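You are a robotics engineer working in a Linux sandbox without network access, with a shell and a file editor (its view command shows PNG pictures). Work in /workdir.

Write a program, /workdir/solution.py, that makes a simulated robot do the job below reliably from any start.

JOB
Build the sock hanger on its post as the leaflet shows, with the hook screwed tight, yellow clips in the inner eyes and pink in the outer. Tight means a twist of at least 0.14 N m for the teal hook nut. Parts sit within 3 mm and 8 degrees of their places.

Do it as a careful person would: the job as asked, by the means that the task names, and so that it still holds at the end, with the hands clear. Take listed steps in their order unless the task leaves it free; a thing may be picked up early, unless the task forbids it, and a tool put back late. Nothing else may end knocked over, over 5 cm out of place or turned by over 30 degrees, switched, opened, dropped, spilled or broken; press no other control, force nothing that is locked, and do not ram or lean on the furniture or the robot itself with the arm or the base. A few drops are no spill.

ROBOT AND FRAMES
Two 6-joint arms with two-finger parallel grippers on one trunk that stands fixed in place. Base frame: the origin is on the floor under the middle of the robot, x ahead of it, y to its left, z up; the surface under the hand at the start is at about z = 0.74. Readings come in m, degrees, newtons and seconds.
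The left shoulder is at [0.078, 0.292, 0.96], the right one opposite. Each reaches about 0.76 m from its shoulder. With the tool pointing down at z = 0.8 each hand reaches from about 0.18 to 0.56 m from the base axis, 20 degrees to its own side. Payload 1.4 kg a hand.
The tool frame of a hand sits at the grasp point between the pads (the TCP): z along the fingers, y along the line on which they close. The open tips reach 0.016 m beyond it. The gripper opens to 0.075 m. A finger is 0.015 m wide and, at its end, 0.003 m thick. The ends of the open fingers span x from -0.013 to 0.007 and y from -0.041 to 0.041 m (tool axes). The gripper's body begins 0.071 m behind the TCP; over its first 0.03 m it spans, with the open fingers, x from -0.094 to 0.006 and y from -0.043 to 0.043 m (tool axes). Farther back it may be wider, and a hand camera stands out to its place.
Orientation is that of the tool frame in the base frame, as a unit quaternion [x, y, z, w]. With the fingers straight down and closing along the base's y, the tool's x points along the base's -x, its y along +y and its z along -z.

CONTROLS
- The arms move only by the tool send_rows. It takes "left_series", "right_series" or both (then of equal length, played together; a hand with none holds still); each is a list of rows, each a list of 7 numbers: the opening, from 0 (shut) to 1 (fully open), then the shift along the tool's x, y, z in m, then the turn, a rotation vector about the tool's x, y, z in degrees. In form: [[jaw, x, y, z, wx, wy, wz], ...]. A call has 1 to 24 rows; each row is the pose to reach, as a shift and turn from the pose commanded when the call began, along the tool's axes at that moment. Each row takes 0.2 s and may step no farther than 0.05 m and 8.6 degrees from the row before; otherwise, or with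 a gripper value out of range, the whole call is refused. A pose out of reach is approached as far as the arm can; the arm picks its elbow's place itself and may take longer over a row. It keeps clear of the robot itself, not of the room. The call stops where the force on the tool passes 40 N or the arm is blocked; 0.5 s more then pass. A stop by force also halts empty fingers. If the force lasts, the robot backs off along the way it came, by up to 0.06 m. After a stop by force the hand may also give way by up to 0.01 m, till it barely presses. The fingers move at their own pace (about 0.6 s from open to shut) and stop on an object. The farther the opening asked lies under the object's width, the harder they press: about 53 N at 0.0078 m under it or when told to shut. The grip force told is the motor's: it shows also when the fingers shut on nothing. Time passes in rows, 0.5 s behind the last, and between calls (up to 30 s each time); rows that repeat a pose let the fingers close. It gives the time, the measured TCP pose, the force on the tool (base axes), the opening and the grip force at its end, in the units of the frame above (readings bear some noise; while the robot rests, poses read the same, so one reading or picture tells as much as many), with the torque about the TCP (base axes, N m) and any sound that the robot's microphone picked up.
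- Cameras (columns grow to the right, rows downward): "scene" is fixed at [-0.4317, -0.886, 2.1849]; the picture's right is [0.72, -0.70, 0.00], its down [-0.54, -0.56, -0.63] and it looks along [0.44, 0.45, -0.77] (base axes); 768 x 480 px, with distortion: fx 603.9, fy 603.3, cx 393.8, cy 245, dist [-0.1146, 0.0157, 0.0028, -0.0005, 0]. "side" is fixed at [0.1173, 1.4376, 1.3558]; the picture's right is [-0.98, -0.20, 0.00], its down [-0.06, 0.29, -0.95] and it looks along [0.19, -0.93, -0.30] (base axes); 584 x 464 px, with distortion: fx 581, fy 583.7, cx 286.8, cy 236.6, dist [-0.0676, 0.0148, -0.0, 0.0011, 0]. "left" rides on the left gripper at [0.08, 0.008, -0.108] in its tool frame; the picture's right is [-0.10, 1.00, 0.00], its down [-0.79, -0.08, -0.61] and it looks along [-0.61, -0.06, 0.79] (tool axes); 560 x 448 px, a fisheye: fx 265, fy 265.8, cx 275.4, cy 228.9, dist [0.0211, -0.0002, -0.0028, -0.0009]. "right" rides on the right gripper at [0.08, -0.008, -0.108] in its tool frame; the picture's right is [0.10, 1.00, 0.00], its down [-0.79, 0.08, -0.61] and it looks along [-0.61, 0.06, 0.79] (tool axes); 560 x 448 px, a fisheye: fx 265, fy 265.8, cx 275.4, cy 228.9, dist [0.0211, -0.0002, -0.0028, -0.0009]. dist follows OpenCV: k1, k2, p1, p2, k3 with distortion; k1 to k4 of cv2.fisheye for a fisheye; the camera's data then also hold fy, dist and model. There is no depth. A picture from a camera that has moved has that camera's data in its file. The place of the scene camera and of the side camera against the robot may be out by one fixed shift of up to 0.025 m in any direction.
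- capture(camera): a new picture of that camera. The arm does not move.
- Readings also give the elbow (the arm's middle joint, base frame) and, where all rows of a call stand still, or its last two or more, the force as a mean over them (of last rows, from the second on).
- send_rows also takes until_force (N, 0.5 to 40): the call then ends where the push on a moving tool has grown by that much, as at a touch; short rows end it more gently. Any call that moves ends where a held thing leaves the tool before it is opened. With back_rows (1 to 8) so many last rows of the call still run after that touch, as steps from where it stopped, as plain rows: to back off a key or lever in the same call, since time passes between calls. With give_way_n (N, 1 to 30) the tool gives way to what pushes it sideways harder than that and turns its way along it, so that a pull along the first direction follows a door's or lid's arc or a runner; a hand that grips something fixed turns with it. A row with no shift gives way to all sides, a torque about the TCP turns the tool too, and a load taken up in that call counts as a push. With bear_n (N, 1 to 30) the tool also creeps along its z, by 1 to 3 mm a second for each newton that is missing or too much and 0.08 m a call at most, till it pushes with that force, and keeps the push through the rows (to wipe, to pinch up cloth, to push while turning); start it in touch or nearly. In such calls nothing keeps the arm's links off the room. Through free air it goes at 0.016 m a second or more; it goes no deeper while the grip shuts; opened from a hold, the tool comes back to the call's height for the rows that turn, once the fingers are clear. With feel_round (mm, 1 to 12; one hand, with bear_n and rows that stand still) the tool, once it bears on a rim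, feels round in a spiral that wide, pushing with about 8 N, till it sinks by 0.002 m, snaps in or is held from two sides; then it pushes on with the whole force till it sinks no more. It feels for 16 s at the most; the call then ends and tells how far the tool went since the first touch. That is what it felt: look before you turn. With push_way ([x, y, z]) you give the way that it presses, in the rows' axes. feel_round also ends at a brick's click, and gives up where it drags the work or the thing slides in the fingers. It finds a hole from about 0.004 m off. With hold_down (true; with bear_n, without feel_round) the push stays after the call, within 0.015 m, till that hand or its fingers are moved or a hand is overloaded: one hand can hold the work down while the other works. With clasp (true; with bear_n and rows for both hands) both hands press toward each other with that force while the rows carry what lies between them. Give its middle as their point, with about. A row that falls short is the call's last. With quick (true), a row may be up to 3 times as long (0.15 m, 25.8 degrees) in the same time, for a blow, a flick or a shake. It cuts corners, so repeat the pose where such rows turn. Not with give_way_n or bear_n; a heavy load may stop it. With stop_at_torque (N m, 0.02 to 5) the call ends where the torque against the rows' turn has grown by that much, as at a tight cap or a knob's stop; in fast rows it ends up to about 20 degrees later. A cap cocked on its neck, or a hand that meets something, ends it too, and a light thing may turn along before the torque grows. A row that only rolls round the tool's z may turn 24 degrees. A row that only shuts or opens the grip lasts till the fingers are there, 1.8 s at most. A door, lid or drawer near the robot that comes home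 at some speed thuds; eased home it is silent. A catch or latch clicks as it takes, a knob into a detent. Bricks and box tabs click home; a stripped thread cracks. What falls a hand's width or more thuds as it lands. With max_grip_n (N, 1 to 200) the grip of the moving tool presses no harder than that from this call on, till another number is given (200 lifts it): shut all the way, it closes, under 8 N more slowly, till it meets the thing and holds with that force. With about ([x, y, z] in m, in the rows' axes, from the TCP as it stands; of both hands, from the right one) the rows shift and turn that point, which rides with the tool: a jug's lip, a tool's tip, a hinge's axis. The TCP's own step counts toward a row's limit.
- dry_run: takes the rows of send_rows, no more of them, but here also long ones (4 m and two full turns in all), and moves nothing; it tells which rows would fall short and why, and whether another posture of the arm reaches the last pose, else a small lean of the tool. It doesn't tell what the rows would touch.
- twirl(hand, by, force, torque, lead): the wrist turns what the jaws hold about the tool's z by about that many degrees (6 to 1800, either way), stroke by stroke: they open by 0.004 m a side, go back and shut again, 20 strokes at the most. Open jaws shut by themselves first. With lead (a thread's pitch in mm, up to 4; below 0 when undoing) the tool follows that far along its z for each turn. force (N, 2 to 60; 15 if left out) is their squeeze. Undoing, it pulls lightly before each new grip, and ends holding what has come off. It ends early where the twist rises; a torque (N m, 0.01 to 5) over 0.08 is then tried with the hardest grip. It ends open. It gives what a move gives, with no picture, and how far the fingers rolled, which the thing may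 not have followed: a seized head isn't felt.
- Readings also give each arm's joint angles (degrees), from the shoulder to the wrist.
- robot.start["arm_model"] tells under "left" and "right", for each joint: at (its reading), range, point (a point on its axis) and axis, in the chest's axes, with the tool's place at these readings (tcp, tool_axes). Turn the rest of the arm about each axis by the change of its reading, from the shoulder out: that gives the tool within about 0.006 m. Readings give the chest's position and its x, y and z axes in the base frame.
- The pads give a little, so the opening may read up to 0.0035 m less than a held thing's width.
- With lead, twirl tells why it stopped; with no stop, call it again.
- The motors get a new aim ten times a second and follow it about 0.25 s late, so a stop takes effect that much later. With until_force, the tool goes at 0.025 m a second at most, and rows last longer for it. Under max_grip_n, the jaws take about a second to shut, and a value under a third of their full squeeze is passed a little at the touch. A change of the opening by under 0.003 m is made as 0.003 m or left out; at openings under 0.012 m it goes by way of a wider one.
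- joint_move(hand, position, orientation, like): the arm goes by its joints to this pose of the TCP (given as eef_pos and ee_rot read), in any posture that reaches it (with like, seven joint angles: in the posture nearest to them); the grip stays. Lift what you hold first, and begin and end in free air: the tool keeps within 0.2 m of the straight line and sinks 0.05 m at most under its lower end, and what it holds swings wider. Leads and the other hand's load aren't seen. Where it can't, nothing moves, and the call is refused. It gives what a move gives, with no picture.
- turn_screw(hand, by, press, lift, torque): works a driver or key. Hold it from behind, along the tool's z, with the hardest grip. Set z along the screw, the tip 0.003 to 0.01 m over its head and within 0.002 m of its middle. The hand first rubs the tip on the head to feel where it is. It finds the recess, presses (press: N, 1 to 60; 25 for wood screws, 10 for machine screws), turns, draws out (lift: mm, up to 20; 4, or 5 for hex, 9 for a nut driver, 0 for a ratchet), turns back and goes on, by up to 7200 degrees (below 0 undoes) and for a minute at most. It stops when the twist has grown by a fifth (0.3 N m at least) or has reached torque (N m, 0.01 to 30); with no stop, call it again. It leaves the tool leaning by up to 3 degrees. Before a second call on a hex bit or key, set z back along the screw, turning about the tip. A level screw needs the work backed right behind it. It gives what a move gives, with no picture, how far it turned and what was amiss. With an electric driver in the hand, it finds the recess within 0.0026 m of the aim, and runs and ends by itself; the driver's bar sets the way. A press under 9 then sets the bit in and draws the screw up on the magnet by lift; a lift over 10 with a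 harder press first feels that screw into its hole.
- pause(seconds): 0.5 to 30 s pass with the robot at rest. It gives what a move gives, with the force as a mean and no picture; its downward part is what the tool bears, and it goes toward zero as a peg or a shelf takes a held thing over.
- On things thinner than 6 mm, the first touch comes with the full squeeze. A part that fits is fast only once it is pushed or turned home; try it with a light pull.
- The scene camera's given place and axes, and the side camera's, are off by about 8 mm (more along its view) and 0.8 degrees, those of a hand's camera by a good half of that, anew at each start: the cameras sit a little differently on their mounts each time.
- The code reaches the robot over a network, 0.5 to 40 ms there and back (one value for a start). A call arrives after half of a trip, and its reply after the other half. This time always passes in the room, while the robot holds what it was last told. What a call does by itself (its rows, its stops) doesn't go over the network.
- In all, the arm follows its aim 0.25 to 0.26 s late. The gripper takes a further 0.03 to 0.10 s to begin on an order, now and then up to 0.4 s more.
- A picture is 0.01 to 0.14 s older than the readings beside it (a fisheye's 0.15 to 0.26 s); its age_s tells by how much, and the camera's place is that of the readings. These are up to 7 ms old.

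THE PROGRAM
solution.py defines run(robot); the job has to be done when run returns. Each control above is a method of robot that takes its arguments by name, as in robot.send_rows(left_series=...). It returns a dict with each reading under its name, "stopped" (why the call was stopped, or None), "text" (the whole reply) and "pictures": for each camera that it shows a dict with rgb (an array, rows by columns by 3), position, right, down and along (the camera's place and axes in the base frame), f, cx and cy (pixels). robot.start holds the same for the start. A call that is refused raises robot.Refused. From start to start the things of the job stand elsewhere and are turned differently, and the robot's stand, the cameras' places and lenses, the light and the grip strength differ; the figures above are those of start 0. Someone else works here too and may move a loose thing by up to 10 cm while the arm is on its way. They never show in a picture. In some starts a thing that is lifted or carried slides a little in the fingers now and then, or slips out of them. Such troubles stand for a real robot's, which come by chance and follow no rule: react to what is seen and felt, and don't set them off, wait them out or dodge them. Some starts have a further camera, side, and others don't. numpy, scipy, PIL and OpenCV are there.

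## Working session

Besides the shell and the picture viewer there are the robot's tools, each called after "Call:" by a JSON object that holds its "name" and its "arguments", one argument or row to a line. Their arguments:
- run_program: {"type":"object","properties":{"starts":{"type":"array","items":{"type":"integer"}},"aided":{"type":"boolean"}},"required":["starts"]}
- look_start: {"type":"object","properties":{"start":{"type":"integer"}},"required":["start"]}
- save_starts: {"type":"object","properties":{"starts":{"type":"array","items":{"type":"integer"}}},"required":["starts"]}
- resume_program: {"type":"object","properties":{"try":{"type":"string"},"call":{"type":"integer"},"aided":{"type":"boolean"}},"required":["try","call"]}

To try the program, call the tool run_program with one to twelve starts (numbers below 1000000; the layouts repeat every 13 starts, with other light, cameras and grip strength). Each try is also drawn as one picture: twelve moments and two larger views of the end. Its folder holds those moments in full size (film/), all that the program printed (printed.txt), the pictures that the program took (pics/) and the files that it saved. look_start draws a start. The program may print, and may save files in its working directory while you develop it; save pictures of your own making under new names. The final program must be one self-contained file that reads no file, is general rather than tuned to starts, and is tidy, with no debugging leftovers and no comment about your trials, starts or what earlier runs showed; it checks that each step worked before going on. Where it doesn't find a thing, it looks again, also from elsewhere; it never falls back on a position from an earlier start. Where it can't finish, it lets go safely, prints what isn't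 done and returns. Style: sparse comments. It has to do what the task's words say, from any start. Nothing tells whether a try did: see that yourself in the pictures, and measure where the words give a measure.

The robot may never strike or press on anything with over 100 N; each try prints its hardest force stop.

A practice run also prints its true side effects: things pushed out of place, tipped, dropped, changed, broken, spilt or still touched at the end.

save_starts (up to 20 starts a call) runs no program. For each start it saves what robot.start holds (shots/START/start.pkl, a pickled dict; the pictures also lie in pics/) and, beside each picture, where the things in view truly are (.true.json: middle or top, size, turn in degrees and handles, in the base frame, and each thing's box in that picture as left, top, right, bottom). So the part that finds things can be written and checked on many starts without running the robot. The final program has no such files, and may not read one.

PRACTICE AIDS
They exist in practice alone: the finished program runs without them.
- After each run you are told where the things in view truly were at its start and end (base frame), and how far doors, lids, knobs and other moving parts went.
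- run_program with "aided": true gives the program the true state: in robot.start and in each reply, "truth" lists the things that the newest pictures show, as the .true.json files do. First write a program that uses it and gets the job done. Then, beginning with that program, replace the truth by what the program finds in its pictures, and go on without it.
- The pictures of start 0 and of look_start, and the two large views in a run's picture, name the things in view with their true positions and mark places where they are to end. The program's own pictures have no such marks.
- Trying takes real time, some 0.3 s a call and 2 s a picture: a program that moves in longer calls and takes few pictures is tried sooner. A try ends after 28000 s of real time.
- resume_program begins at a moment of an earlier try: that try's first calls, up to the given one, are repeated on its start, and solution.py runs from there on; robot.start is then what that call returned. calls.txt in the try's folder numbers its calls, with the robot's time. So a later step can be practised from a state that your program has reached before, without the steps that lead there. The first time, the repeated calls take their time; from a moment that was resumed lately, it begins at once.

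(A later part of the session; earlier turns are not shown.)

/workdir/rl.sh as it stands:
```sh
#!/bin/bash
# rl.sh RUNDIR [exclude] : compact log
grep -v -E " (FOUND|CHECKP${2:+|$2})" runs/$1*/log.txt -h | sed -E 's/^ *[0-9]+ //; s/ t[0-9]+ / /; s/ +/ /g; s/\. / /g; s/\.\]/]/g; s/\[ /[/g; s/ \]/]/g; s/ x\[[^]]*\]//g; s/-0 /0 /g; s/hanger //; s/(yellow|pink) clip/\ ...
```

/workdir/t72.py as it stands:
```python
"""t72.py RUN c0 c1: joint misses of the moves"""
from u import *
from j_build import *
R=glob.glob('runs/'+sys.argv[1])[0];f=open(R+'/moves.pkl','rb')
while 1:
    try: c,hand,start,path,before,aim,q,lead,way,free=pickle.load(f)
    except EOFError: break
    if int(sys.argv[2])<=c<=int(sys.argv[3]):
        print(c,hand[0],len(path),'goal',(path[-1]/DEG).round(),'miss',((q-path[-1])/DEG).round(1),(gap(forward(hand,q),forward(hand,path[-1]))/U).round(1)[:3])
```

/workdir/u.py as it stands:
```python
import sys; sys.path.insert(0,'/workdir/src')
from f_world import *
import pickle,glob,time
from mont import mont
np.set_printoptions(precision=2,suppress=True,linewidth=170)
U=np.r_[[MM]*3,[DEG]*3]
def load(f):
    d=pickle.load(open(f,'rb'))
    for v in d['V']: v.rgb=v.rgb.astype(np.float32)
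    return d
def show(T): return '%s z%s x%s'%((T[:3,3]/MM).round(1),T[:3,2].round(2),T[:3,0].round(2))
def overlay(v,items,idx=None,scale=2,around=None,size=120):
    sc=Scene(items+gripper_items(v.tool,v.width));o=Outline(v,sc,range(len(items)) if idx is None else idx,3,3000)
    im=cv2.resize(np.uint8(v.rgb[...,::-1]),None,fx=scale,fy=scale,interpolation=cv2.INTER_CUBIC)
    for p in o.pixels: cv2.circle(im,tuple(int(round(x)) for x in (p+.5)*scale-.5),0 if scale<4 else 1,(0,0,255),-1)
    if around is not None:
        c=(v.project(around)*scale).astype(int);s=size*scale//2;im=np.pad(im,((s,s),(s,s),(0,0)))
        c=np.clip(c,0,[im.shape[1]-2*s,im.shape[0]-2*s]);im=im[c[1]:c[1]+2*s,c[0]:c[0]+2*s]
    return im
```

```bash
cd /workdir; R=runs/039_start2011; grep -E "MISHAP|STEP|SLID|BOARD|odd|FOUND" $R/log.txt | sed 's/np.float64//g; s/z\[[^]]*\] x\[[^]]*\]//2' | awk '{c=substr($2,2)+0} c>=41' | cut -c6-175; for c in 101 167 183 300 343 357; do python3 t72.py '039_start2011' $((c-3)) $c | tail -2; done
```

```text
c64 t128 BOARD MOVED [ 0.  0. -4.] 0.0
c66 t130 BOARD MOVED [0. 0. 4.] 0.0
c84 t146 BOARD MOVED [ 0.  0. -2.] 0.0
c86 t148 BOARD MOVED [0. 0. 2.] 0.0
c88 t149 odd at [ -39. -231.  768.] tilt 27 head -50 15.5 room -1.3 [(17.1)]
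c88 t149 odd at [ -41. -227.  767.] tilt 18 head -71 8.7 room 0.0 [(17.1), (9.8)]
c88 t149 odd at [ -43. -226.  766.] tilt 3 head 104 7.5 room 0.4 [(17.1), (9.8), (9.1)]
c88 t149 odd at [ -42. -225.  766.] tilt 2 head 101 7.4 room 0.4 [(17.1), (9.8), (9.1), (8.7)]
c88 t149 STEP yellow clip [  -3.1 -263.4  759.7] z[ 0.76 -0.64  0.11] x[0.64 0.77 0.02] right at [ -42. -225.  766.] tilt 2 head 101 c8.7 None
c101 t184 MISHAP the hand was held up
c108 t193 odd at [ -32. -240.  767.] tilt 28 head -48 16.4 room -2.1 [(18.3)]
c108 t193 odd at [ -44. -226.  767.] tilt 11 head -71 10.4 room 0.0 [(18.3), (11.5)]
c108 t193 odd at [ -37. -243.  766.] tilt 30 head -1 7.4 room -1.3 [(18.3), (11.5), (9.7)]
c108 t193 odd at [ -37. -240.  768.] tilt 30 head -0 8.0 room -1.4 [(18.3), (11.5), (9.7), (10.1)]
c108 t193 STEP yellow clip [  -4.9 -264.1  759.7] z[ 0.76 -0.64  0.11] x[0.64 0.76 0.07] right at [ -37. -243.  766.] tilt 30 head -1 c9.7 None
c123 t227 SLID [ 1.6 -0.1  3.2  0.3  8.   0.5] [(7.3), (3.0)]
c130 t238 STEP yellow clip [-116.    21.4  760.9] z[0.3  0.95 0.01] x[-0.95  0.3  -0.01] left at [-113.   29.  771.] tilt 19 head -107 c15.2 [-130.4   64.3  759.2] 
c152 t271 STEP yellow clip [-131.5   64.6  760.1] z[-0.49  0.86  0.12] x[-0.86 -0.5   0.07] right at [-139.   77.  770.] tilt 23 head 120 c7.7 [  15. -259.  817.] 
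c167 t294 MISHAP the hand was held up
c173 t305 STEP yellow clip [-129.3   65.5  760. ] z[-0.48  0.87  0.12] x[-0.88 -0.48 -0.01] right at [-136.   78.  769.] tilt 23 head 119 c10.7 [  15. -259.  817.] 
c183 t314 MISHAP the hand was held up
c189 t326 STEP yellow clip [-129.2   65.6  759.5] z[-0.47  0.87  0.11] x[-0.87 -0.49  0.12] right at [-136.   79.  769.] tilt 24 head 119 c13.9 [  15. -259.  817.] 
c254 t396 MISHAP the yellow clip is not where it was
c261 t407 STEP hanger arm [-134.8  256.4  759.1] z[ 0. -0.  1.] x[ 1. -0. -0.] right at [-108.  256.  771.] tilt 20 head -0 c6.1 [ 14.2  14.2 817. ] 
c286 t437 BOARD MOVED [-2. -1. -1.] 0.0
c290 t440 STEP hanger arm [-134.9  199.5  759.1] z[ 0. -0.  1.] x[ 1. -0. -0.] right at [-108.  199.  771.] tilt 20 head -0 c6.1 [ 14.2 -14.2 817. ] 
c300 t451 MISHAP the hand was held up
c306 t463 STEP hanger arm [-134.6  199.1  758.9] z[-0.   -0.01  1.  ] x[ 1. -0.  0.] right at [-105.  199.  774.] tilt 1 head -0 c6.5 [-14.2  14.2 817. ] 
c333 t494 STEP hanger arm [-134.7  313.3  759.2] z[ 0.   -0.01  1.  ] x[ 1.  0. -0.] right at [-110.  313.  774.] tilt 30 head 0 c6.6 [ 14.2 -14.2 817. ] 
c343 t508 MISHAP the hand was held up
c351 t528 STEP hanger arm [-134.5  312.9  759.3] z[ 0. -0.  1.] x[ 1.  0. -0.] right at [-58. 313. 770.] tilt 40 head 0 c8.1 [ 14.2 -14.2 817. ] 
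c357 t542 MISHAP the hand was held up
c364 t561 STEP hanger arm [-134.5  312.7  759.6] z[0.01 0.01 1.  ] x[ 1.    0.   -0.01] right at [-110.  313.  774.] tilt 30 head 0 c9.6 [ 14.2 -14.2 817. ] 
c390 t596 BOARD MOVED [ 1.  0. -3.] 0.0
c392 t598 BOARD MOVED [0. 0. 4.] 0.0
c416 t621 BOARD MOVED [ 0.  0. -5.] 0.0
c417 t621 SLID [ 1.  -0.   0.1  0.4  3.   0.3] [(5.5), (5.1)]
c418 t622 BOARD MOVED [-1.  1.  4.] 0.0
c420 t623 MISHAP the hanger arm is not where it was
c450 t688 FOUND hanger arm [  66.5 -102.3  770.6] z[ 0.7   0.68 -0.23] x[-0.48  0.68  0.56] 0.64 95
c450 t688 STEP hanger arm [  66.5 -102.3  770.6] z[ 0.7   0.68 -0.23] x[-0.48  0.68  0.56] right at [ 26. -46. 818.] tilt 58 head -118 c10.7 [-14.2 -14.2 817. ] 
c456 t706 MISHAP the hanger arm is not where it was
c463 t720 STEP hanger arm [-134.7  370.2  759.1] z[ 0. -0.  1.] x[ 1.  0. -0.] left at [-54. 370. 771.] tilt 0 head 0 c13.5 [-135.  199.  759.] 
c482 t746 STEP hanger arm [-136.1  199.7  759.2] z[0. 0. 1.] x[ 1.  0. -0.] right at [-56. 200. 771.] tilt 10 head 0 c7.3 [ 14.2 -14.2 817. ] 
c506 t782 BOARD MOVED [ 0.  0. -2.] 0.0
c508 t783 BOARD MOVED [0. 0. 3.] 0.0
c523 t796 odd at [ 26. -29. 836.] tilt 12 head -39 3.7 room -0.1 [(8.6)]
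c523 t796 odd at [ 26. -28. 836.] tilt 12 head -39 3.7 room -0.1 [(8.6), (8.6)]
c523 t796 odd at [ 26. -29. 836.] tilt 12 head -39 3.7 room -0.2 [(8.6), (8.6), (8.6)]
c523 t796 odd at [ 26. -28. 836.] tilt 13 head -38 3.7 room -0.2 [(8.6), (8.6), (8.6), (8.6)]
c523 t796 STEP hanger arm [ 70.  -96.9 767.1] z[ 0.7   0.69 -0.16] x[-0.5   0.64  0.58] right at [ 26. -29. 836.] tilt 12 head -39 c8.6 None
c534 t821 SLID [ -3.1   1.  -10.3  -0.   -1.5  -1. ] [(13.7), (24.3)]
c542 t835 MISHAP the hanger arm is not where it was
c555 t862 FOUND hanger arm [-143.7  -80.9  748.4] z[ 0. -0.  1.] x[0.55 0.83 0.  ] 0.74 310
c555 t862 STEP hanger arm [-143.8  -80.9  749. ] z[-0.  0.  1.] x[ 0.55  0.83 -0.  ] right at [-127.  -55.  766.] tilt 0 head 56 c17.9 [-125.   -14.8  749. ] 
c575 t892 STEP hanger arm [-129.9  -15.9  749.1] z[-0.01 -0.    1.  ] x[-0. -1. -0.] right at [-130.  -41.  767.] tilt 1 head 90 c7.9 [-14.2 -14.2 817. ] 
c597 t921 BOARD MOVED [ 0. -1. -2.] 0.0
c599 t922 BOARD MOVED [0. 0. 2.] 0.0
c617 t951 FOUND hanger arm [  98.2 -122.6  762. ] z[-0.82 -0.57 -0.02] x[-0.57  0.82 -0.01] 0.69 199
c617 t951 odd at [  89. -118.  768.] tilt 10 head -55 1.0 room 2.6 [(2.6)]
c617 t951 odd at [  88. -117.  770.] tilt 10 head -55 1.0 room 4.2 [(2.6), (2.5)]
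c617 t951 odd at [  89. -118.  768.] tilt 10 head -55 1.0 room 1.9 [(2.6), (2.5), (2.6)]
c617 t951 odd at [  89. -118.  767.] tilt 10 head -55 1.0 room 0.7 [(2.6), (2.5), (2.6), (2.6)]
c617 t951 STEP hanger arm [  98.3 -122.7  761.5] z[-0.82 -0.57 -0.01] x[-0.57  0.82  0.  ] right at [  88. -117.  770.] tilt 10 head -55 c2.5 None
c637 t997 odd at [-52. 143. 772.] tilt 3 head 121 1.0 room 6.1 [(2.1)]
c637 t997 odd at [-82. 193. 767.] tilt 3 head 121 1.0 room 1.5 [(2.1), (2.1)]
c637 t997 odd at [-50. 141. 770.] tilt 3 head -59 1.0 room 4.0 [(2.1), (2.1), (2.2)]
c637 t997 odd at [-66. 166. 767.] tilt 3 head -59 1.0 room 1.6 [(2.1), (2.1), (2.2), (2.2)]
c637 t997 STEP hanger arm [-26.1 110.2 764.2] z[-0.86 -0.51 -0.05] x[-0.51  0.86 -0.02] right at [-82. 193. 767.] tilt 3 head 121 c2.1 None
c656 t1040 odd at [-53. 163. 785.] tilt 7 head 126 1.2 room 8.0 [(2.3)]
c656 t1040 odd at [-68. 182. 791.] tilt 7 head -54 1.2 room 8.0 [(2.3), (2.3)]
c656 t1040 odd at [-35. 139. 785.] tilt 7 head 126 1.2 room 8.0 [(2.3), (2.3), (2.3)]
c656 t1040 odd at [-35. 139. 786.] tilt 7 head 126 1.2 room 8.0 [(2.3), (2.3), (2.3), (2.4)]
c656 t1040 STEP hanger arm [ -5.7 109.1 776.3] z[-0.8  -0.59 -0.12] x[-0.6   0.8   0.07] right at [-53. 163. 785.] tilt 7 head 126 c2.3 None
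c659 t1053 MISHAP the hanger arm is not where it was
99 r 3 goal [  -6.   37.  106.   39.    3. -106.] miss [-0.3  1.2 -1.2  0.3 -0.   0.1] [ 3.  -2.2 -3.3]
101 r 3 goal [  -5.   38.  107.   36.    3. -107.] miss [ 0.1 -0.1 -1.7  1.3  0.6 -0.2] [ 6.6 -1.8  6.7]
165 r 3 goal [ 54.  44.  99.  49.  21. -64.] miss [-0.8  0.6 -1.3  0.7 -0.1 -0.7] [5.4 0.1 0.3]
167 r 3 goal [ 53.  46.  98.  47.  21. -64.] miss [-0.9  0.1 -0.6  0.2  0.1 -0.6] [ 5.7 -2.3  0.9]
181 r 3 goal [ 54.  45.  97.  50.  21. -63.] miss [-0.4  0.2 -1.1  0.8 -0.  -0.4] [3.5 1.  1.9]
183 r 3 goal [ 53.  46.  98.  47.  21. -64.] miss [-0.8  0.1 -0.4  0.3  0.1 -0.6] [ 4.2 -3.1  0.8]
298 r 3 goal [49. 46. 87. 35. 14. 48.] miss [-0.3 -0.2  0.4 -0.1 -0.4 -0.2] [-0.1 -1.8 -0.3]
300 r 3 goal [49. 47. 87. 34. 14. 47.] miss [-0.2 -0.2 -0.4  0.   0.1 -0.5] [3.5 1.  3.6]
341 r 3 goal [60. 64. 52. 49. 25. 57.] miss [-0.2  0.1 -0.   0.4 -0.  -0.2] [ 0.7 -2.8 -1.1]
343 r 3 goal [59. 65. 52. 48. 25. 56.] miss [-0.5  0.2 -1.8  0.6 -0.4 -0.3] [5.9 3.3 7. ]
354 r 29 goal [59. 63. 55. 41. 33. 52.] miss [-0.1 -0.1 -1.  -0.  -0.5 -0.1] [2.7 4.5 6. ]
356 r 3 goal [58. 65. 54. 39. 33. 52.] miss [-0.6 -0.  -2.   0.2  0.  -0.5] [ 9.6  3.9 10.7]
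```

```bash
cd /workdir; R=runs/039_start2011; for r in runs/039_* runs/030_*; do echo -n "$r $(grep -c 'BOARD MOVED \[ *-\?[01]\. *-\?[01]\. *-[2-9]' $r/log.txt); "; done; echo; ./rl.sh 039_start2011 "zzzz" | awk '{c=substr($1,2)+0} c>=364&&c<=425' | sed 's/np.float64//g' | cut -c1-150
```

```text
runs/039_start2006 1; runs/039_start2007 1; runs/039_start2008 1; runs/039_start2010 1; runs/039_start2011 6; runs/039_start2014 0; runs/030_start169 2; runs/030_start179 1; runs/030_start180 0; runs/030_start181 3; 
c364 look l 0.95 234 span 9 [-0.1 0.9 0.3 0.1 0 -0.1]
c364 cf arm 0.79 229 abs 0.00 [-0.2 -0.1 0.6 -1 0.3 0.1]
c364 STEP arm [-134.5 312.7 759.6] z[0.01 0.01 1] right at [-110 313 774] tilt 30 head 0 c9.6 [14.2 -14.2 817] z[0 0 1]
c368 look r 0.96 290 span 9 [-0.1 -0.6 -0.5 -0.2 -0.1 0.1]
c368 cf arm 0.99 95 abs 0.00 [0.1 0 -0.5 0.8 -0.4 0]
c370 look r 0.95 263 span 9 [0.8 0.3 1.8 0.1 -0.1 0]
c370 cf arm 0.99 87 abs 0.00 [0.3 0.2 -0.4 -0.2 0 0]
c372 look r 0.96 237 span 9 [-0.3 -0.3 -1 0 0 0.1]
c372 cf arm 0.99 75 abs 0.00 [0 -0.1 0.1 0 -0.1 0]
c374 look r 0.96 246 span 9 [0 -0.5 -0.4 -0.1 0 -0]
c374 cf arm 0.99 75 abs 0.00 [0.1 -0.4 -0.1 0.3 -0.1 0.3]
c376 grip 12.9 of 14.0 miss [-3.4 -2 -2.7]
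c378 look r 0.96 275 span 9 [0.1 -0.2 0 -0.1 0 0.1]
c378 cf arm 1.00 34 abs 0.00 [-0.3 0.1 -0.2 0.3 0.6 -0.1]
c378 TRUTH [-76 310 791] yaw 0 tilt 0 m-t [0.5 -1.1 -0.2]
c381 look r 0.94 333 span 9 [0.2 -0.2 0.2 -0.1 -0.1 -0.1]
c381 cf arm 0.89 31 abs 0.00 [-0.2 0.2 -0.4 1.2 1.2 -0.1]
c381 TRUTH [50 -58 850] yaw -45 tilt 1 m-t [0.9 -0.4 -1.7]
c383 look r 0.95 296 span 9 [0.4 -0.2 1 0 -0.1 0]
c383 cf arm 0.87 26 abs 0.00 [-0.4 0.5 -0.3 1 1.3 -0.2]
c383 TRUTH [50 -55 834] yaw -45 tilt 1 m-t [1 -1.3 -0.4]
c383 line 9 [-5.7 0.4 0.3] [-0.1 0.3] 
c386 look r 0.93 287 span 9 [-0.1 0.4 -0.6 -0.1 0 0.1]
c386 cf arm 0.87 26 abs 0.00 [-0.2 0.4 -0.5 1.3 0.9 -0.1]
c386 TRUTH [54 -55 837] yaw -45 tilt 1 m-t [1 -0.8 -1.3]
c386 line 9 [-1.7 0.8 2] [0.4 -0.7] 
c389 look r 0.94 294 span 9 [0 0 0.1 0 0 -0.1]
c389 cf arm 0.87 27 abs 0.00 [-0.1 0.2 -0.4 1.3 1.1 -0.1]
c389 TRUTH [52 -54 835] yaw -45 tilt 1 m-t [1.4 -0.9 -1.8]
c389 line 9 [-3.3 1.8 0.1] [0.4 0.1] 
c390 BOARD MOVED [1 0 -3] 0.0
c391 look r 0.75 222 span 9 [-0.1 0.1 0.7 -0.1 0 0.1]
c391 cf arm 0.84 21 abs 0.00 [-0.6 0.8 0.8 1.6 1.9 -0.1]
c391 TRUTH [53 -60 828] yaw -45 tilt 1 m-t [1.4 -0.3 -0.5]
c391 seat [-2.3 -3.7 5.8 0.1 0.3 0] [0.4 -0.6 5]
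c392 BOARD MOVED [0 0 4] 0.0
c394 look r 0.94 321 span 9 [-0.1 -0.3 -0.1 0 0 -0]
c394 cf arm 0.93 27 abs 0.00 [0 0.2 0.2 1.7 1.3 -0.1]
c394 TRUTH [51 -60 850] yaw -46 tilt 1 m-t [1.3 -1.6 -0.8]
c396 look r 0.93 295 span 9 [0.4 0.2 0.2 0 -0.1 -0]
c396 cf arm 0.93 26 abs 0.00 [-0.1 0.1 0.2 1.1 1.6 -0.1]
c396 TRUTH [56 -53 838] yaw -45 tilt 1 m-t [1.1 -0.9 -0.4]
c396 line 9 [0.1 2.4 3.6] [-0.3 -0.4] 
c399 look r 0.94 292 span 9 [-0.4 -0.3 -0.2 0 0.1 0]
c399 cf arm 0.96 25 abs 0.00 [-0.6 0.7 0.9 0.9 2.1 -0.6]
c399 TRUTH [47 -57 830] yaw -45 tilt 1 m-t [0.8 -1.1 0.4]
c399 line 9 [-8.7 -1.1 -2.3] [-0.5 1.6] 
c402 look r 0.94 290 span 9 [0.3 0.4 0.3 0 -0.1 -0]
c402 cf arm 0.89 24 abs 0.00 [-0.1 0.1 0 1.3 1.6 -0]
c402 TRUTH [58 -55 838] yaw -45 tilt 2 m-t [1.9 -0.7 -1.2]
c402 line 9 [2.9 0.5 2.7] [0.7 -1.5] 
c404 look r 0.95 277 span 9 [0.1 -0.2 0.2 0 0.1 -0.1]
c404 cf arm 0.80 24 abs 0.00 [-0.6 0.8 0.5 1.6 1.8 -0.2]
c404 cf arm 0.82 23 abs 0.00 [0.8 -0.7 1.1 -4 -3.9 -0.2]
c404 TRUTH [56 -57 826] yaw -45 tilt 1 m-t [-0.4 -0.1 -1.1]
c404 seat [-0.8 -0.2 3 0.3 -0.1 -0.3] [2.8 0.3 1.2]
c407 look r 0.94 325 span 9 [-0.2 -0.1 -0.1 0 0 0]
c407 cf arm 0.91 31 abs 0.00 [0.1 0 0.1 1.1 1.3 -0.2]
c407 TRUTH [51 -57 850] yaw -45 tilt 1 m-t [1.7 -1.7 -0.7]
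c409 look r 0.95 296 span 9 [0.2 0.4 0 0 0 0]
c409 cf arm 0.82 23 abs 0.00 [-0.5 0.7 0.6 1.6 2 -0.3]
c409 cf arm 0.79 22 abs 0.00 [1 -0.9 0.9 -4 -3.7 -0.1]
c409 TRUTH [49 -59 831] yaw -45 tilt 1 m-t [0.6 -0.8 -1.4]
c409 line 9 [-7.1 -3 -2.6] [0.2 1.5] 
c412 look r 0.92 285 span 9 [0.1 0.2 0.6 0 -0.1 0.1]
c412 cf arm 0.91 30 abs 0.00 [0 0.2 0.1 1.4 1.2 -0.2]
c412 TRUTH [58 -58 839] yaw -45 tilt 2 m-t [1.4 -1.4 -0.1]
c412 line 9 [3 -2.8 4] [0 -1.8] 
c415 look r 0.94 287 span 9 [-0.5 0.2 -0.1 0 0.1 0.1]
c415 cf arm 0.94 31 abs 0.00 [-0.2 0.2 0.2 1.4 1.7 -0.2]
c415 TRUTH [55 -56 835] yaw -45 tilt 0 m-t [0.8 -1.1 -1.5]
c415 line 9 [-1 -0.6 0.2] [-0.2 0.5] 
c416 BOARD MOVED [0 0 -5] 0.0
c417 look r 0.76 218 span 9 [0.3 -0.1 0.9 -0.1 -0.1 -0.1]
c417 cf arm 0.74 17 abs 0.00 [-0.8 0.9 1.3 2.5 2.9 -0.5]
c417 cf arm 0.76 16 abs 0.00 [0.8 -0.9 -0.1 -3.7 -3.4 -0.5]
c417 SLID [1 0 0.1 0.4 3 0.3] [(5.5), (5.1)]
c417 TRUTH [55 -60 826] yaw -45 tilt 1 m-t [0.3 -0.4 -2.1]
c417 seat [-0.9 -3.3 1.8 -0.2 0 -0.6] [1.2 -0.7 6.8]
c418 BOARD MOVED [-1 1 4] 0.0
c420 look r 0.96 294 span 9 [0.2 -0.9 -0.1 0 0 -0]
c420 cf arm 0.19 13 abs 0.53 [-1.1 -1.2 1.1 0.5 -0.4 1.7]
c420 MISHAP the arm is not where it was
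c423 look r 0.85 257 span 9 [0.5 -1.2 0 -0.1 0 -0.1]
c425 look r 0.90 311 span 9 [-1.9 2.7 -0.4 0.3 0.3 -0]
c425 cf arm 0.14 38 abs 0.30 [-0.6 -0.7 -3.1 2.9 2 -7.4]
```

```bash
cd /workdir; ls; wc -l src/*.py; cat src/e_arm.py
```

```text
ba.py
build.py
cal.pkl
dev.py
dims.json
dims.py
ed.py
final.py
finger.json
finger2.json
layouts
lg.sh
log.txt
ml.sh
mock.py
mont.py
mounts.pkl
mv.py
pics
poses4.pkl
replay.py
rl.sh
runs
shots
solution.py
src
start0
t1.py
t10.py
t11.py
t12.py
t13.py
t14.py
t15.py
t16.py
t17.py
t18.py
t19.py
t2.py
t20.py
t21.py
t22.py
t23.py
t24.py
t25.py
t26.py
t27.py
t28.py
t29.py
t3.py
t30.py
t31.py
t32.py
t33.py
t34.py
t35.py
t36.py
t37.py
t38.py
t39.py
t4.py
t40.py
t41.py
t42.py
t43.py
t44.py
t45.py
t46.py
t47.py
t48.py
t49.py
t5.py
t50.py
t51.py
t52.py
t53.py
t54.py
t55.py
t56.py
t57.py
t58.py
t59.py
t5h.py
t6.py
t60.py
t61.py
t62.py
t63.py
t64.py
t65.py
t66.py
t67.py
t68.py
t69.py
t7.py
t70.py
t71.py
t72.py
t73.py
t74.py
t75.py
t76.py
t77.py
t78.py
t79.py
t8.py
t80.py
t81.py
t9.py
u.py
v
vc.py
vw.py
   184 src/a_geom.py
   162 src/b_solids.py
   136 src/c_models.py
   268 src/d_view.py
    65 src/dbg.py
   213 src/e_arm.py
   261 src/f_world.py
   470 src/g_plan.py
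   146 src/h_job.py
   231 src/i_skills.py
   288 src/j_build.py
  2424 total
from d_view import *
from dbg import *  # dbg


# ---------------------------------------------------------------- one arm

OPENING = 0.075
FRICTION_LAG = np.radians([0.18, 0.7, 0.5, 0.6, 0.4, 0.35])


class Calibration:
    """Kalman filter for how the tool truly lies against the board, given the joint readings.

    The state holds the shoulder's pose, the joints' offsets, sag and play, and what is left over near the last look.
    """

    LEFT_OVER = spread(0.7, 0.15)

    def __init__(self, hand, board):
        self.hand, self.shoulder = hand, inv(board) @ frame(SHOULDER[hand])
        self.state = np.r_[np.zeros(12), np.radians([0, 0, 0.3, 0.45, 1, 0, -0.2, -0.05, 0, -0.05, 0, -0.03]), np.zeros(6)]
        self.cover = block_diag(spread(20, (1, 1, 3)), np.diag(np.radians(
            [1, 2, 3, 3, 3, 3, 0.01, 0.15, 0.2, 0.4, 0.7, 0.01, 0.12, 0.06, 0.06, 0.1, 0.12, 0.12]) ** 2), self.LEFT_OVER)

    def base(self):
        return nudged(self.shoulder, self.state[:6]) @ frame(-SHOULDER[self.hand])

    def true_joints(self, q, way):
        q = q + self.state[6:12]
        return q + self.state[12:18] * weight_torques(self.hand, q) + self.state[18:24] * way

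    def tool(self, q, way):
        return nudged(self.base() @ forward(self.hand, self.true_joints(q, way)), self.state[24:])

    def rough_joints(self, tools):
        return inverse(self.hand, inv(self.base()) @ tools) - self.state[6:12] - self.state[12:18] * [0, 8, 5, 0.5, 0, 0]

    def bent_joints(self, tools):
        """How the joints truly stand, given that the TCP reads about right in the middle of the workspace."""
        middle = np.radians([0, 35, 85, 55, 0, 0])
        shift = (forward(self.hand, middle) - forward(self.hand, self.true_joints(middle, 0)))[:3, 3]
        return inverse(self.hand, shifted(inv(self.base()) @ tools, shift))

    def bounded(self, q):
        """Joint readings near the given ones that the arm can take up."""
        for _ in range(3):
            q = np.clip(q, *(LIMITS + [DEG, -DEG]).T)
            true = self.bent_joints(self.tool(q, 0))
            q = q + np.clip(true, *(TRUE_LIMITS + [2 * DEG, -2 * DEG]).T) - true
        return np.clip(q, *(LIMITS + [DEG, -DEG]).T)

    def joints(self, tool, way):
        true = inverse(self.hand, inv(self.base()) @ nudged(tool, -self.state[24:]))
        q = true - self.state[6:12]
        for _ in range(2):
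            q = q + true - self.true_joints(q, way)
        return q

    def slopes(self, q, way, point):
        tip, base = self.tool(q, way)[:3, 3], self.base()
        J = np.kron(np.eye(2), base[:3, :3]) @ jacobian(self.hand, self.true_joints(q, way))
        load = weight_torques(self.hand, q + self.state[6:12])
        return lever(point - tip) @ np.hstack([lever(tip - apply(base, SHOULDER[self.hand])), J, J * load, J * way, np.eye(6)])

    def moved(self, angle):
        kept = np.r_[np.ones(24), np.full(6, math.exp(-angle / 0.5) * 0.97)]
        self.state *= kept
        self.cover *= np.outer(kept, kept)
        self.cover[24:, 24:] += (1 - kept[-1] ** 2) * self.LEFT_OVER

    def board_shift(self, shift, turn):
        """What it adds to the covariance if the board may have slid by so much."""
        to_shoulder = lever(self.shoulder[:3, 3])
        return block_diag(to_shoulder @ spread((shift, shift, 0), (0, 0, turn)) @ to_shoulder.T, np.zeros((24, 24)))

    def board_moved(self, motion):
        self.shoulder, self.state[:6] = inv(motion) @ nudged(self.shoulder, self.state[:6]), 0
        self.cover += self.board_shift(5, 1.2)

    def correct(self, H, step, posterior):
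        prior = H @ self.cover @ H.T
        gain = self.cover @ H.T @ np.linalg.inv(prior)
        self.state += gain @ step
        self.cover -= gain @ (prior - posterior) @ gain.T


class Arm:
    def __init__(self, robot, hand):
        self.robot, self.hand = robot, hand
        self.q = read_joints(robot.start, hand)
        self.aim, self.way, self.lag = self.q.copy(), np.zeros(6), np.outer([-1, 1], FRICTION_LAG)
        self.reply, self.jaw, self.width = robot.start, 1.0, robot.start[hand + "_width"]
        self.view = View(robot.start["pictures"][hand])
        self.mount = inv(forward(hand, self.q)) @ self.view.pose
        self.calibration = Calibration(hand, np.eye(4))
        self.held, self.hold, self.holds, self.grip, self.opening = None, None, [], 0.0, OPENING
        self.spurned = []

    @property
    def tool(self):
        return self.calibration.tool(self.q, self.way)

    @property
    def gripping(self):
        return self.width > max(self.grip - 5 * MM, 2.5 * MM)

    def carry_along(self):
        if self.held:
            self.held.pose = self.tool @ self.hold

    def reading(self, name):
        return np.array(self.reply[f"{self.hand}_{name}"])

    def note(self, reply):
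        q = read_joints(reply, self.hand)
        if abs(q - self.q).max() > 0.05 * DEG:
            self.calibration.moved(np.linalg.norm(q - self.q))
        self.reply, self.q, self.width = reply, q, reply[self.hand + "_width"]
        self.carry_along()

    def picture(self):
        view = View(self.robot.capture(camera=self.hand)["pictures"][self.hand])
        view.pose, view.mount, view.width = self.tool @ self.mount, self.mount, self.width
        return view

    def send(self, aims, **options):
        """Plays commanded joint angles as rows; False if the call was stopped."""
        poses = inv(forward(self.hand, self.aim)) @ forward(self.hand, np.array(aims))
        rows = np.column_stack([np.full(len(poses), self.jaw), poses[:, :3, 3], rotvec(poses[:, :3, :3]) / DEG])
        self.note(self.robot.send_rows(**{self.hand + "_series": rows.tolist()}, **options))
        self.aim = np.array(aims[-1])
        if self.reply["stopped"] or "bear_n" in options:
            self.relax()
        return not self.reply["stopped"]

    def relax(self):
        """Commands the pose that the arm has, so that it stops pressing and its command is known again."""
        reply, self.aim = self.reply, self.q.copy()
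        pose = forward(self.hand, self.aim)
        self.note(self.robot.joint_move(hand=self.hand, position=pose[:3, 3].tolist(), like=list(reply[self.hand + "_joint angles"]),
                                        orientation=Rotation.from_matrix(pose[:3, :3]).as_quat().tolist()))
        self.reply = {**self.reply, "stopped": reply["stopped"], "text": reply["text"]}

    def short_steps(self, start, end):
        step = gap(forward(self.hand, end), forward(self.hand, start))
        if np.linalg.norm(step[:3]) < 0.049 and np.linalg.norm(step[3:]) < 8.5 * DEG and abs(end - start).max() < 20 * DEG:
            return [end]
        return self.short_steps(start, (start + end) / 2) + self.short_steps((start + end) / 2, end)

    def follow(self, path, free=True, **options):
        """Runs through joint readings, leading each joint by its friction; False if it didn't get there."""
        aims, last, way = [self.aim], self.q, np.zeros(6)
        path = np.clip(path, *LIMITS.T)
        for q in path:
            moving = abs(q - last) > 0.06 * DEG
            way, last = np.where(moving, np.sign(q - last), way), np.where(moving, q, last)
            aims += self.short_steps(aims[-1], q + self.lead(way))
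        self.way = np.where(way == 0, self.way, way)
        aims += aims[-1:]
        start, before = self.q, self.aim.copy()  # dbg
        if not all(self.send(aims[i:i + 24], **options) for i in range(1, len(aims), 24)):
            return False
        record(self.hand, start, np.array(path), before, self.aim.copy(), self.q.copy(), self.lead(way), way, free)  # dbg
        miss = gap(forward(self.hand, self.q), forward(self.hand, path[-1]))
        if free and (np.linalg.norm(miss[:3]) > 13 * MM or np.linalg.norm(miss[3:]) > 3 * DEG):
            self.spurned.append(self.calibration.tool(path[-1], self.way))
            self.relax()
            return False
        if free and len(path) > 2:
            joints = np.nonzero(abs(path[-1] - path[-3]) > 0.5 * DEG)[0]
            self.lag[(way[joints] > 0).astype(int), joints] += 0.12 * np.clip(path[-1] - self.q, -0.5 * DEG, 0.5 * DEG)[joints]
        return True

    def lead(self, way):
        return np.where(way > 0, self.lag[1], self.lag[0]) * abs(way)

    def sweep(self, goal, pace=1.0):
        """Goes to joint readings on a straight line among the joints."""
        poses = forward(self.hand, np.linspace(self.q, goal, 9))
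        steps = np.array([gap(b, a) for a, b in zip(poses, poses[1:])])
        length = np.maximum(np.linalg.norm(steps[:, :3], axis=1) / 0.04, np.linalg.norm(steps[:, 3:], axis=1) / (7.5 * DEG))
        count = 1 + int(8 * length.max() / pace)
        shares = np.interp(np.arange(1, count + 3), [0, 1, count + 1, count + 2], [0, 0.3, count - 0.3, count]) / count
        return self.follow(self.q + shares[:, None] * (goal - self.q))

    def glide(self, goal, pace=8 * MM, free=True, **options):
        """Takes the tool straight to a pose."""
        step = gap(self.tool, goal)
        count = max(3, math.ceil(max(np.linalg.norm(step[:3]), np.linalg.norm(step[3:]) * 0.1) / pace))
        change = self.calibration.joints(goal, self.way) - self.calibration.joints(nudged(goal, step * 0.2), self.way)
        way = np.where(abs(change) > 0.012 * DEG, np.sign(change), self.way)
        rests = (1 + np.cos(np.arange(1, count + 1) / count * math.pi)) / 2
        return self.follow([self.calibration.joints(nudged(goal, step * rest), way) for rest in rests], free, **options)

    def shove(self, goal):
        """Takes the tool sideways to a pose against a small resistance; the soft joints need an aim beyond it."""
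        way, beyond = unit((goal - self.tool)[:3, 3] * [1, 1, 0]), 0.0
        for _ in range(10):
            self.glide(shifted(goal, beyond * way), free=False)
            left = (goal - self.tool)[:3, 3] @ way
            log("   shove %.1f left %.1f" % (beyond / MM, left / MM), (goal - self.tool)[:3, 3] / MM, self.reading("contact_force"), hanger())  # dbg
            beyond += max(0.8 * left, MM)
            if left < 0.5 * MM or beyond > 30 * MM:
                break

    def trace(self, tools, free=True, **options):
        """Takes the tool through poses."""
        return self.follow([self.calibration.joints(tool, self.way) for tool in tools], free, **options)

    def set_jaw(self, width, **options):
        jaw, self.jaw = self.jaw, float(np.clip(width / OPENING, 0, 1))
        if jaw != self.jaw:
            self.send([self.aim], **options)
```

```bash
cd /workdir; cat src/i_skills.py
```

```text
from h_job import *


# ---------------------------------------------------------------- taking and putting

PIVOT, SWING = placed(-20, 200, 0), 10 * DEG
PADS = placed(-2, 0, 8)
FIRM, ASKEW = spread((1.2, 0.4, 1.2), (1.2, 2.2, 1.2)), spread((5, 0.6, 5), (4, 12, 4))


def unspun(kind, pose, like):
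    """The pose of a round part, turned about its own axis to be like another."""
    return frame(pose[:3, 3], along(pose[:3, 2], like[:3, 0])) if kind.round else pose


def nearest(poses, pose):
    return poses[np.linalg.norm((poses - pose)[:, :3, 3], axis=1).argmin()]


class Handler(Worker):
    """Takes parts and puts them down, watching each step."""

    swung = 0.0

    def confirm(self, part, views, prior, cover, spans=(12, 6, 3), least=0.55):
        """Fits a part near a pose; None if the pictures show that it isn't there."""
        kind = part.kind
        fit = self.world.fit(kind, views, prior, cover, part, spans=spans)
        absence = self.world.absence(kind, views, fit.pose, part)
        log("confirm", kind.name, "%.2f" % fit.share, fit.count, "abs %.2f" % absence, gap(fit.pose, prior) / U)  # dbg
        plain = fit.share > 0.75 and fit.count > 30
        least = 0.35 if absence < 0.05 else least
        return fit if absence < (0.4 if plain else 0.15) and (fit.share > least or fit.total < 16) else None

    def refit(self, part, views, shift=0.8, turn=0.8):
        fit = self.confirm(part, views, part.pose, part.cover + doubt(part.kind, part.pose, shift, turn))
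        if fit is None:
            raise Mishap(f"the {part.kind.name} is not where it was")
        part.pose, part.cover = supported(part.kind, fit.pose, fit.cover), fit.cover
        return fit

    def watch_hold(self, arm, free=True):
        """Looks at the board and at the part in the fingers: held as before, sagged by its weight, or knocked askew."""
        part, before, view = arm.held, arm.view.tool, self.look(arm)
        kind, pads = part.kind, arm.tool @ PADS
        if not arm.gripping:
            raise Mishap(f"the {kind.name} slipped out")
        downs = -np.array([before[2, :3], pads[2, :3]]) * [1, 0, 1]
        levers = np.cross(apply(inv(PADS) @ arm.holds[0], kind.centre), downs) * EY
        sags = block_diag(5 * MM * downs, 8 * DEG * np.clip(levers / (15 * MM), -1, 1))
        guesses = [(hold, np.zeros(6), FIRM, 10, 0) for hold in arm.holds]
        guesses.append((arm.holds[0], sags.sum(0) / 2, FIRM + sags.T @ sags / 2, 16, 1.5))
        found = []
        for hold, step, cover, span, penalty in guesses + [(arm.holds[0], np.zeros(6), ASKEW, 30, 5)] * free:
            pose = arm.tool @ hold
            to_board = lever(pose[:3, 3] - pads[:3, 3]) @ np.kron(np.eye(2), pads[:3, :3])
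            pose, cover = nudged(pose, to_board @ step), to_board @ cover @ to_board.T + doubt(kind, pose, 0, 0)
            fit = all(cost > 2 + penalty for cost, _, _ in found) and self.confirm(part, [view], pose, cover, (span, 6, 3), 0.35)
            if fit:
                fitted = unspun(kind, fit.pose, pose)
                strain = gap(fitted, pose) @ np.linalg.solve(cover, gap(fitted, pose)) / 2
                cost = min(20, 0.6 * fit.total) * (1 - fit.share) + strain + penalty
                found.append((cost, fitted, inv(arm.tool) @ fitted if penalty else hold))
        if not found:
            raise Mishap(f"the {kind.name} is askew in the fingers")
        _, part.pose, hold = min(found, key=lambda option: option[0])
        hold is arm.holds[0] or log("SLID", gap(hold, arm.holds[0]) / U, [round(f[0], 1) for f in found])  # dbg
        arm.hold = inv(arm.tool) @ part.pose
        arm.holds = [hold] if hold is arm.holds[-1] else [hold, arm.holds[-1]]
        truth(part)  # dbg
        return view

    def reach(self, arm, tool, **options):
        if not arm.glide(tool, **options):
            raise Mishap("the hand was held up")

    def take(self, part, step):
        arm, planned = step.arm, part.pose
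        self.park(self.arms[arm is self.arms[0]])
        arm.set_jaw(step.opening)
        self.travel(arm, arm.calibration.joints(step.tool @ BACK, arm.way))
        for back in (16, 0, 10, 0):
            self.refit(part, [self.look(arm)])
            tool = unspun(part.kind, part.pose, planned) @ inv(planned) @ step.tool
            self.reach(arm, tool @ placed(0, 0, -back))
            miss = apply(inv(tool), arm.tool[:3, 3])
            if np.linalg.norm(miss * [1, 0.5, 1]) < 2.2 * MM:
                break
        if np.linalg.norm(miss) > 5 * MM:
            raise Mishap("the hand was held up")
        arm.opening = step.opening
        arm.set_jaw(0)
        log("grip", "%.1f of %.1f" % (arm.width / MM, step.width / MM), "miss", miss / MM)  # dbg
        if not max(3 * MM, step.width - 6 * MM) < arm.width < step.width + 4 * MM:
            raise Mishap(f"the {part.kind.name} was not caught")
        arm.held, arm.grip = part, arm.width
        turn = inv(unspun(part.kind, part.pose, planned)) @ part.pose
        arm.hold = frame(miss * [-1, 0, -1]) @ step.hold @ turn
        arm.holds, start = [arm.hold], arm.tool
        for move in step.way_out:
            self.reach(arm, nudged(start, move), free=move is step.way_out[-1])
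        self.watch_hold(arm)

    def line_up(self, arm, station, place, aside):
        """Lowers the held part to just over its place, checking it at each entry height; False if it slid or met the rim."""
        part, hold, clip, shares = arm.held, arm.hold, arm.held.kind in CLIPS, [0]
        for height in station.entries:
            offset = (height + 2.5) * MM * EZ + aside * (height > 30)
            for tries in (2, 1, 0):
                arrived = arm.glide(shifted(station.pose @ place, offset) @ inv(arm.hold))
                pressing = clip and arm.reading("contact_force")[2] > 3.2
                view = self.watch_hold(arm, not clip or height == station.entries[0])
                if station.host:
                    shares.append(0)
                    with contextlib.suppress(Mishap):
                        shares[-1] = self.refit(station.host, [view], 0.3, (0.2, 0.2, 0.5)).share
                    pressing |= shares[-1] < max(0.3, min(0.75, max(shares) - 0.2))
                miss = apply(part.pose - station.pose @ place, -height * MM * EZ * clip) - offset
                log("line", height, miss / MM, gap(part.pose, station.pose @ place)[3:5] / DEG, "PRESSING" * int(pressing))  # dbg
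                if not arrived or pressing or miss[2] > 6 * MM or apart(part.kind, hold, arm.hold) > 6 * MM:
                    return False
                if np.linalg.norm(miss[:2]) < {60: 2, 46: 6}.get(height, 0.9) * MM or not tries:
                    break
                self.reach(arm, shifted(station.pose @ place, offset + 9.5 * MM * EZ) @ inv(arm.hold))
        return True

    def put(self, arm, station):
        """Lowers the held part into a station; a clip that meets the rim is tried a little nearer and farther."""
        part, clip = arm.held, arm.held.kind in CLIPS
        play = (2.5 if station.entries and not clip else 7) * MM
        for aside in np.array([0, 0, 4, -4, 0]) * MM:
            pose, hold = self.planner.best_pose(arm, station), arm.hold
            if pose is None:
                break
            place = inv(station.pose) @ pose
            self.travel(arm, arm.calibration.joints(shifted(pose, station.rise) @ inv(hold), arm.way))
            view = self.watch_hold(arm)
            if apart(part.kind, hold, arm.hold) > 6 * MM:
                continue
            if self.line_up(arm, station, place, aside * unit((pose - view.pose)[:3, 3] * [1, 1, 0])):
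                pose = station.pose @ place
                if not station.entries:
                    self.reach(arm, shifted(pose, 9 * MM * EZ) @ inv(arm.hold))
                arm.glide(shifted(pose, (1 if station.host else -1.5) * MM * EZ) @ inv(arm.hold), pace=5 * MM, free=False)
                self.watch_hold(arm, not clip)
                log("seat", gap(part.pose, pose) / U, arm.reading("contact_force"))  # dbg
                miss = (part.pose - pose)[:3, 3]
                if miss[2] < play or part.kind is NUT and np.hypot(*miss[:2]) < 2.5 * MM:
                    return self.let_go(arm, self.square(arm, station.host) if station.host and part.kind is OUTER_CLIP else pose)
            self.reach(arm, shifted(arm.tool, (pose[2, 3] + station.rise[2] - part.pose[2, 3]) * EZ))
        raise Mishap(f"the {part.kind.name} did not go in")

    def square(self, arm, host):
        """Swings an arm by its outer clip to both ends of the hub's play, which centres it in its slot, then to the middle."""
        clip, host.pose = arm.held, host.face_up
        slot, turned = nearest(ARM_PLACES, host.pose), clip.pose[:3, :3]
        eye = (slot @ EYES[OUTER_CLIP])[:3, 3]
        for angle in (HUB_PLAY + EYE_PLAY, -HUB_PLAY - EYE_PLAY, EYE_PLAY, 0):
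            arm.shove(frame(apply(spin(EZ, angle), eye) + MM * EZ, turned) @ inv(arm.hold))
            log("square %.1f" % (angle / DEG), (clip.pose[:3, 3] - apply(spin(EZ, angle), eye)) / MM, arm.reading("contact_force"), hanger())  # dbg
        host.pose, host.cover = slot, spread(0.5, (0.2, 0.2, 1))
        return frame(eye, along(EZ, turned[:, 0]))

    def set_down(self, arm):
        """Lays the held part on the mat, however it is held."""
        tool = self.planner.landing(arm)
        if tool is None:
            raise Mishap(f"there is no room to put the {arm.held.kind.name} down")
        self.travel(arm, arm.calibration.joints(shifted(tool, 40 * MM * EZ), arm.way))
        self.look(arm)
        arm.glide(tool, pace=5 * MM, free=False)
        self.let_go(arm, arm.tool @ arm.hold)

    def let_go(self, arm, pose):
        part, arm.held = arm.held, None
        arm.set_jaw(arm.opening)
        part.pose, part.cover = pose, doubt(part.kind, pose, (0.8, 0.8, 2.5), 1.5)
        self.reach(arm, arm.tool @ BACK)
        self.refit(part, [self.look(arm)])
        truth(part)  # dbg

    def put_away(self, arm):
        """Hangs a held clip in a rack if the hold allows it; otherwise lays the part on the mat."""
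        part = arm.held
        stows = sorted(self.planner.stows(part), key=lambda stow: stow.cost) if part.kind in CLIPS else []
        stow = next((stow for stow in stows if self.planner.best_pose(arm, stow) is not None), None)
        if stow:
            with contextlib.suppress(Mishap):
                self.put(arm, stow)
        if arm.held and arm.gripping:
            self.set_down(arm)

    def swing_board(self, angle):
        """Turns the board by its near rack, which draws the right end nearer or takes it back."""
        motions = PIVOT @ spin(EZ, np.linspace(0, -angle, 14)) @ inv(PIVOT)
        tools = [tool_pose(np.array([RACKS[0], -335, DECK + 5]) * MM, turn * DEG, pitch * DEG) for turn in (-90, 90) for pitch in (0, 15, 30)]
        arm, tool = min(itertools.product(self.arms, tools), key=lambda pair: stance_cost(pair[0], motions @ pair[1]).sum())
        arm.opening = 55 * MM
        arm.set_jaw(arm.opening)
        self.go(arm, arm.calibration.joints(tool @ BACK, arm.way))
        self.look(arm)
        self.reach(arm, tool)
        arm.set_jaw(0)
        if not 22 * MM < arm.width < 32 * MM:
            raise Mishap("the rack was not caught")
        start = arm.tool
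        arm.trace(motions @ start, free=False)
        arm.relax()
        motion = nudged(start, gap(arm.tool, start) * LEVEL) @ inv(start)
        self.swung -= heading(motion)
        for each in self.arms:
            each.calibration.board_moved(motion)
        arm.set_jaw(arm.opening)
        self.reach(arm, shifted(arm.tool, 40 * MM * EZ))
        self.inspect(SURVEY[1] + AROUND_SPOT, 2)

    def free_hands(self):
        """After a mishap: puts down what is still held, opens the fingers and draws back."""
        for arm in self.arms:
            if arm.held and np.linalg.norm((PLACES[arm.held.kind] - arm.held.pose)[:, :3, 3], axis=1).min() < 7 * MM:
                arm.held = None
            if arm.held and arm.gripping:
                with contextlib.suppress(Mishap):
                    self.put_away(arm)
            if arm.held and arm.gripping:
                arm.glide(self.planner.lowered(arm), pace=5 * MM, free=False)
            arm.held = None
            if arm.jaw == 0:
                arm.set_jaw(arm.opening)
            if self.planner.room(arm.tool, arm.width, far=20 * MM) < 15 * MM:
                arm.glide(arm.tool @ BACK)
```

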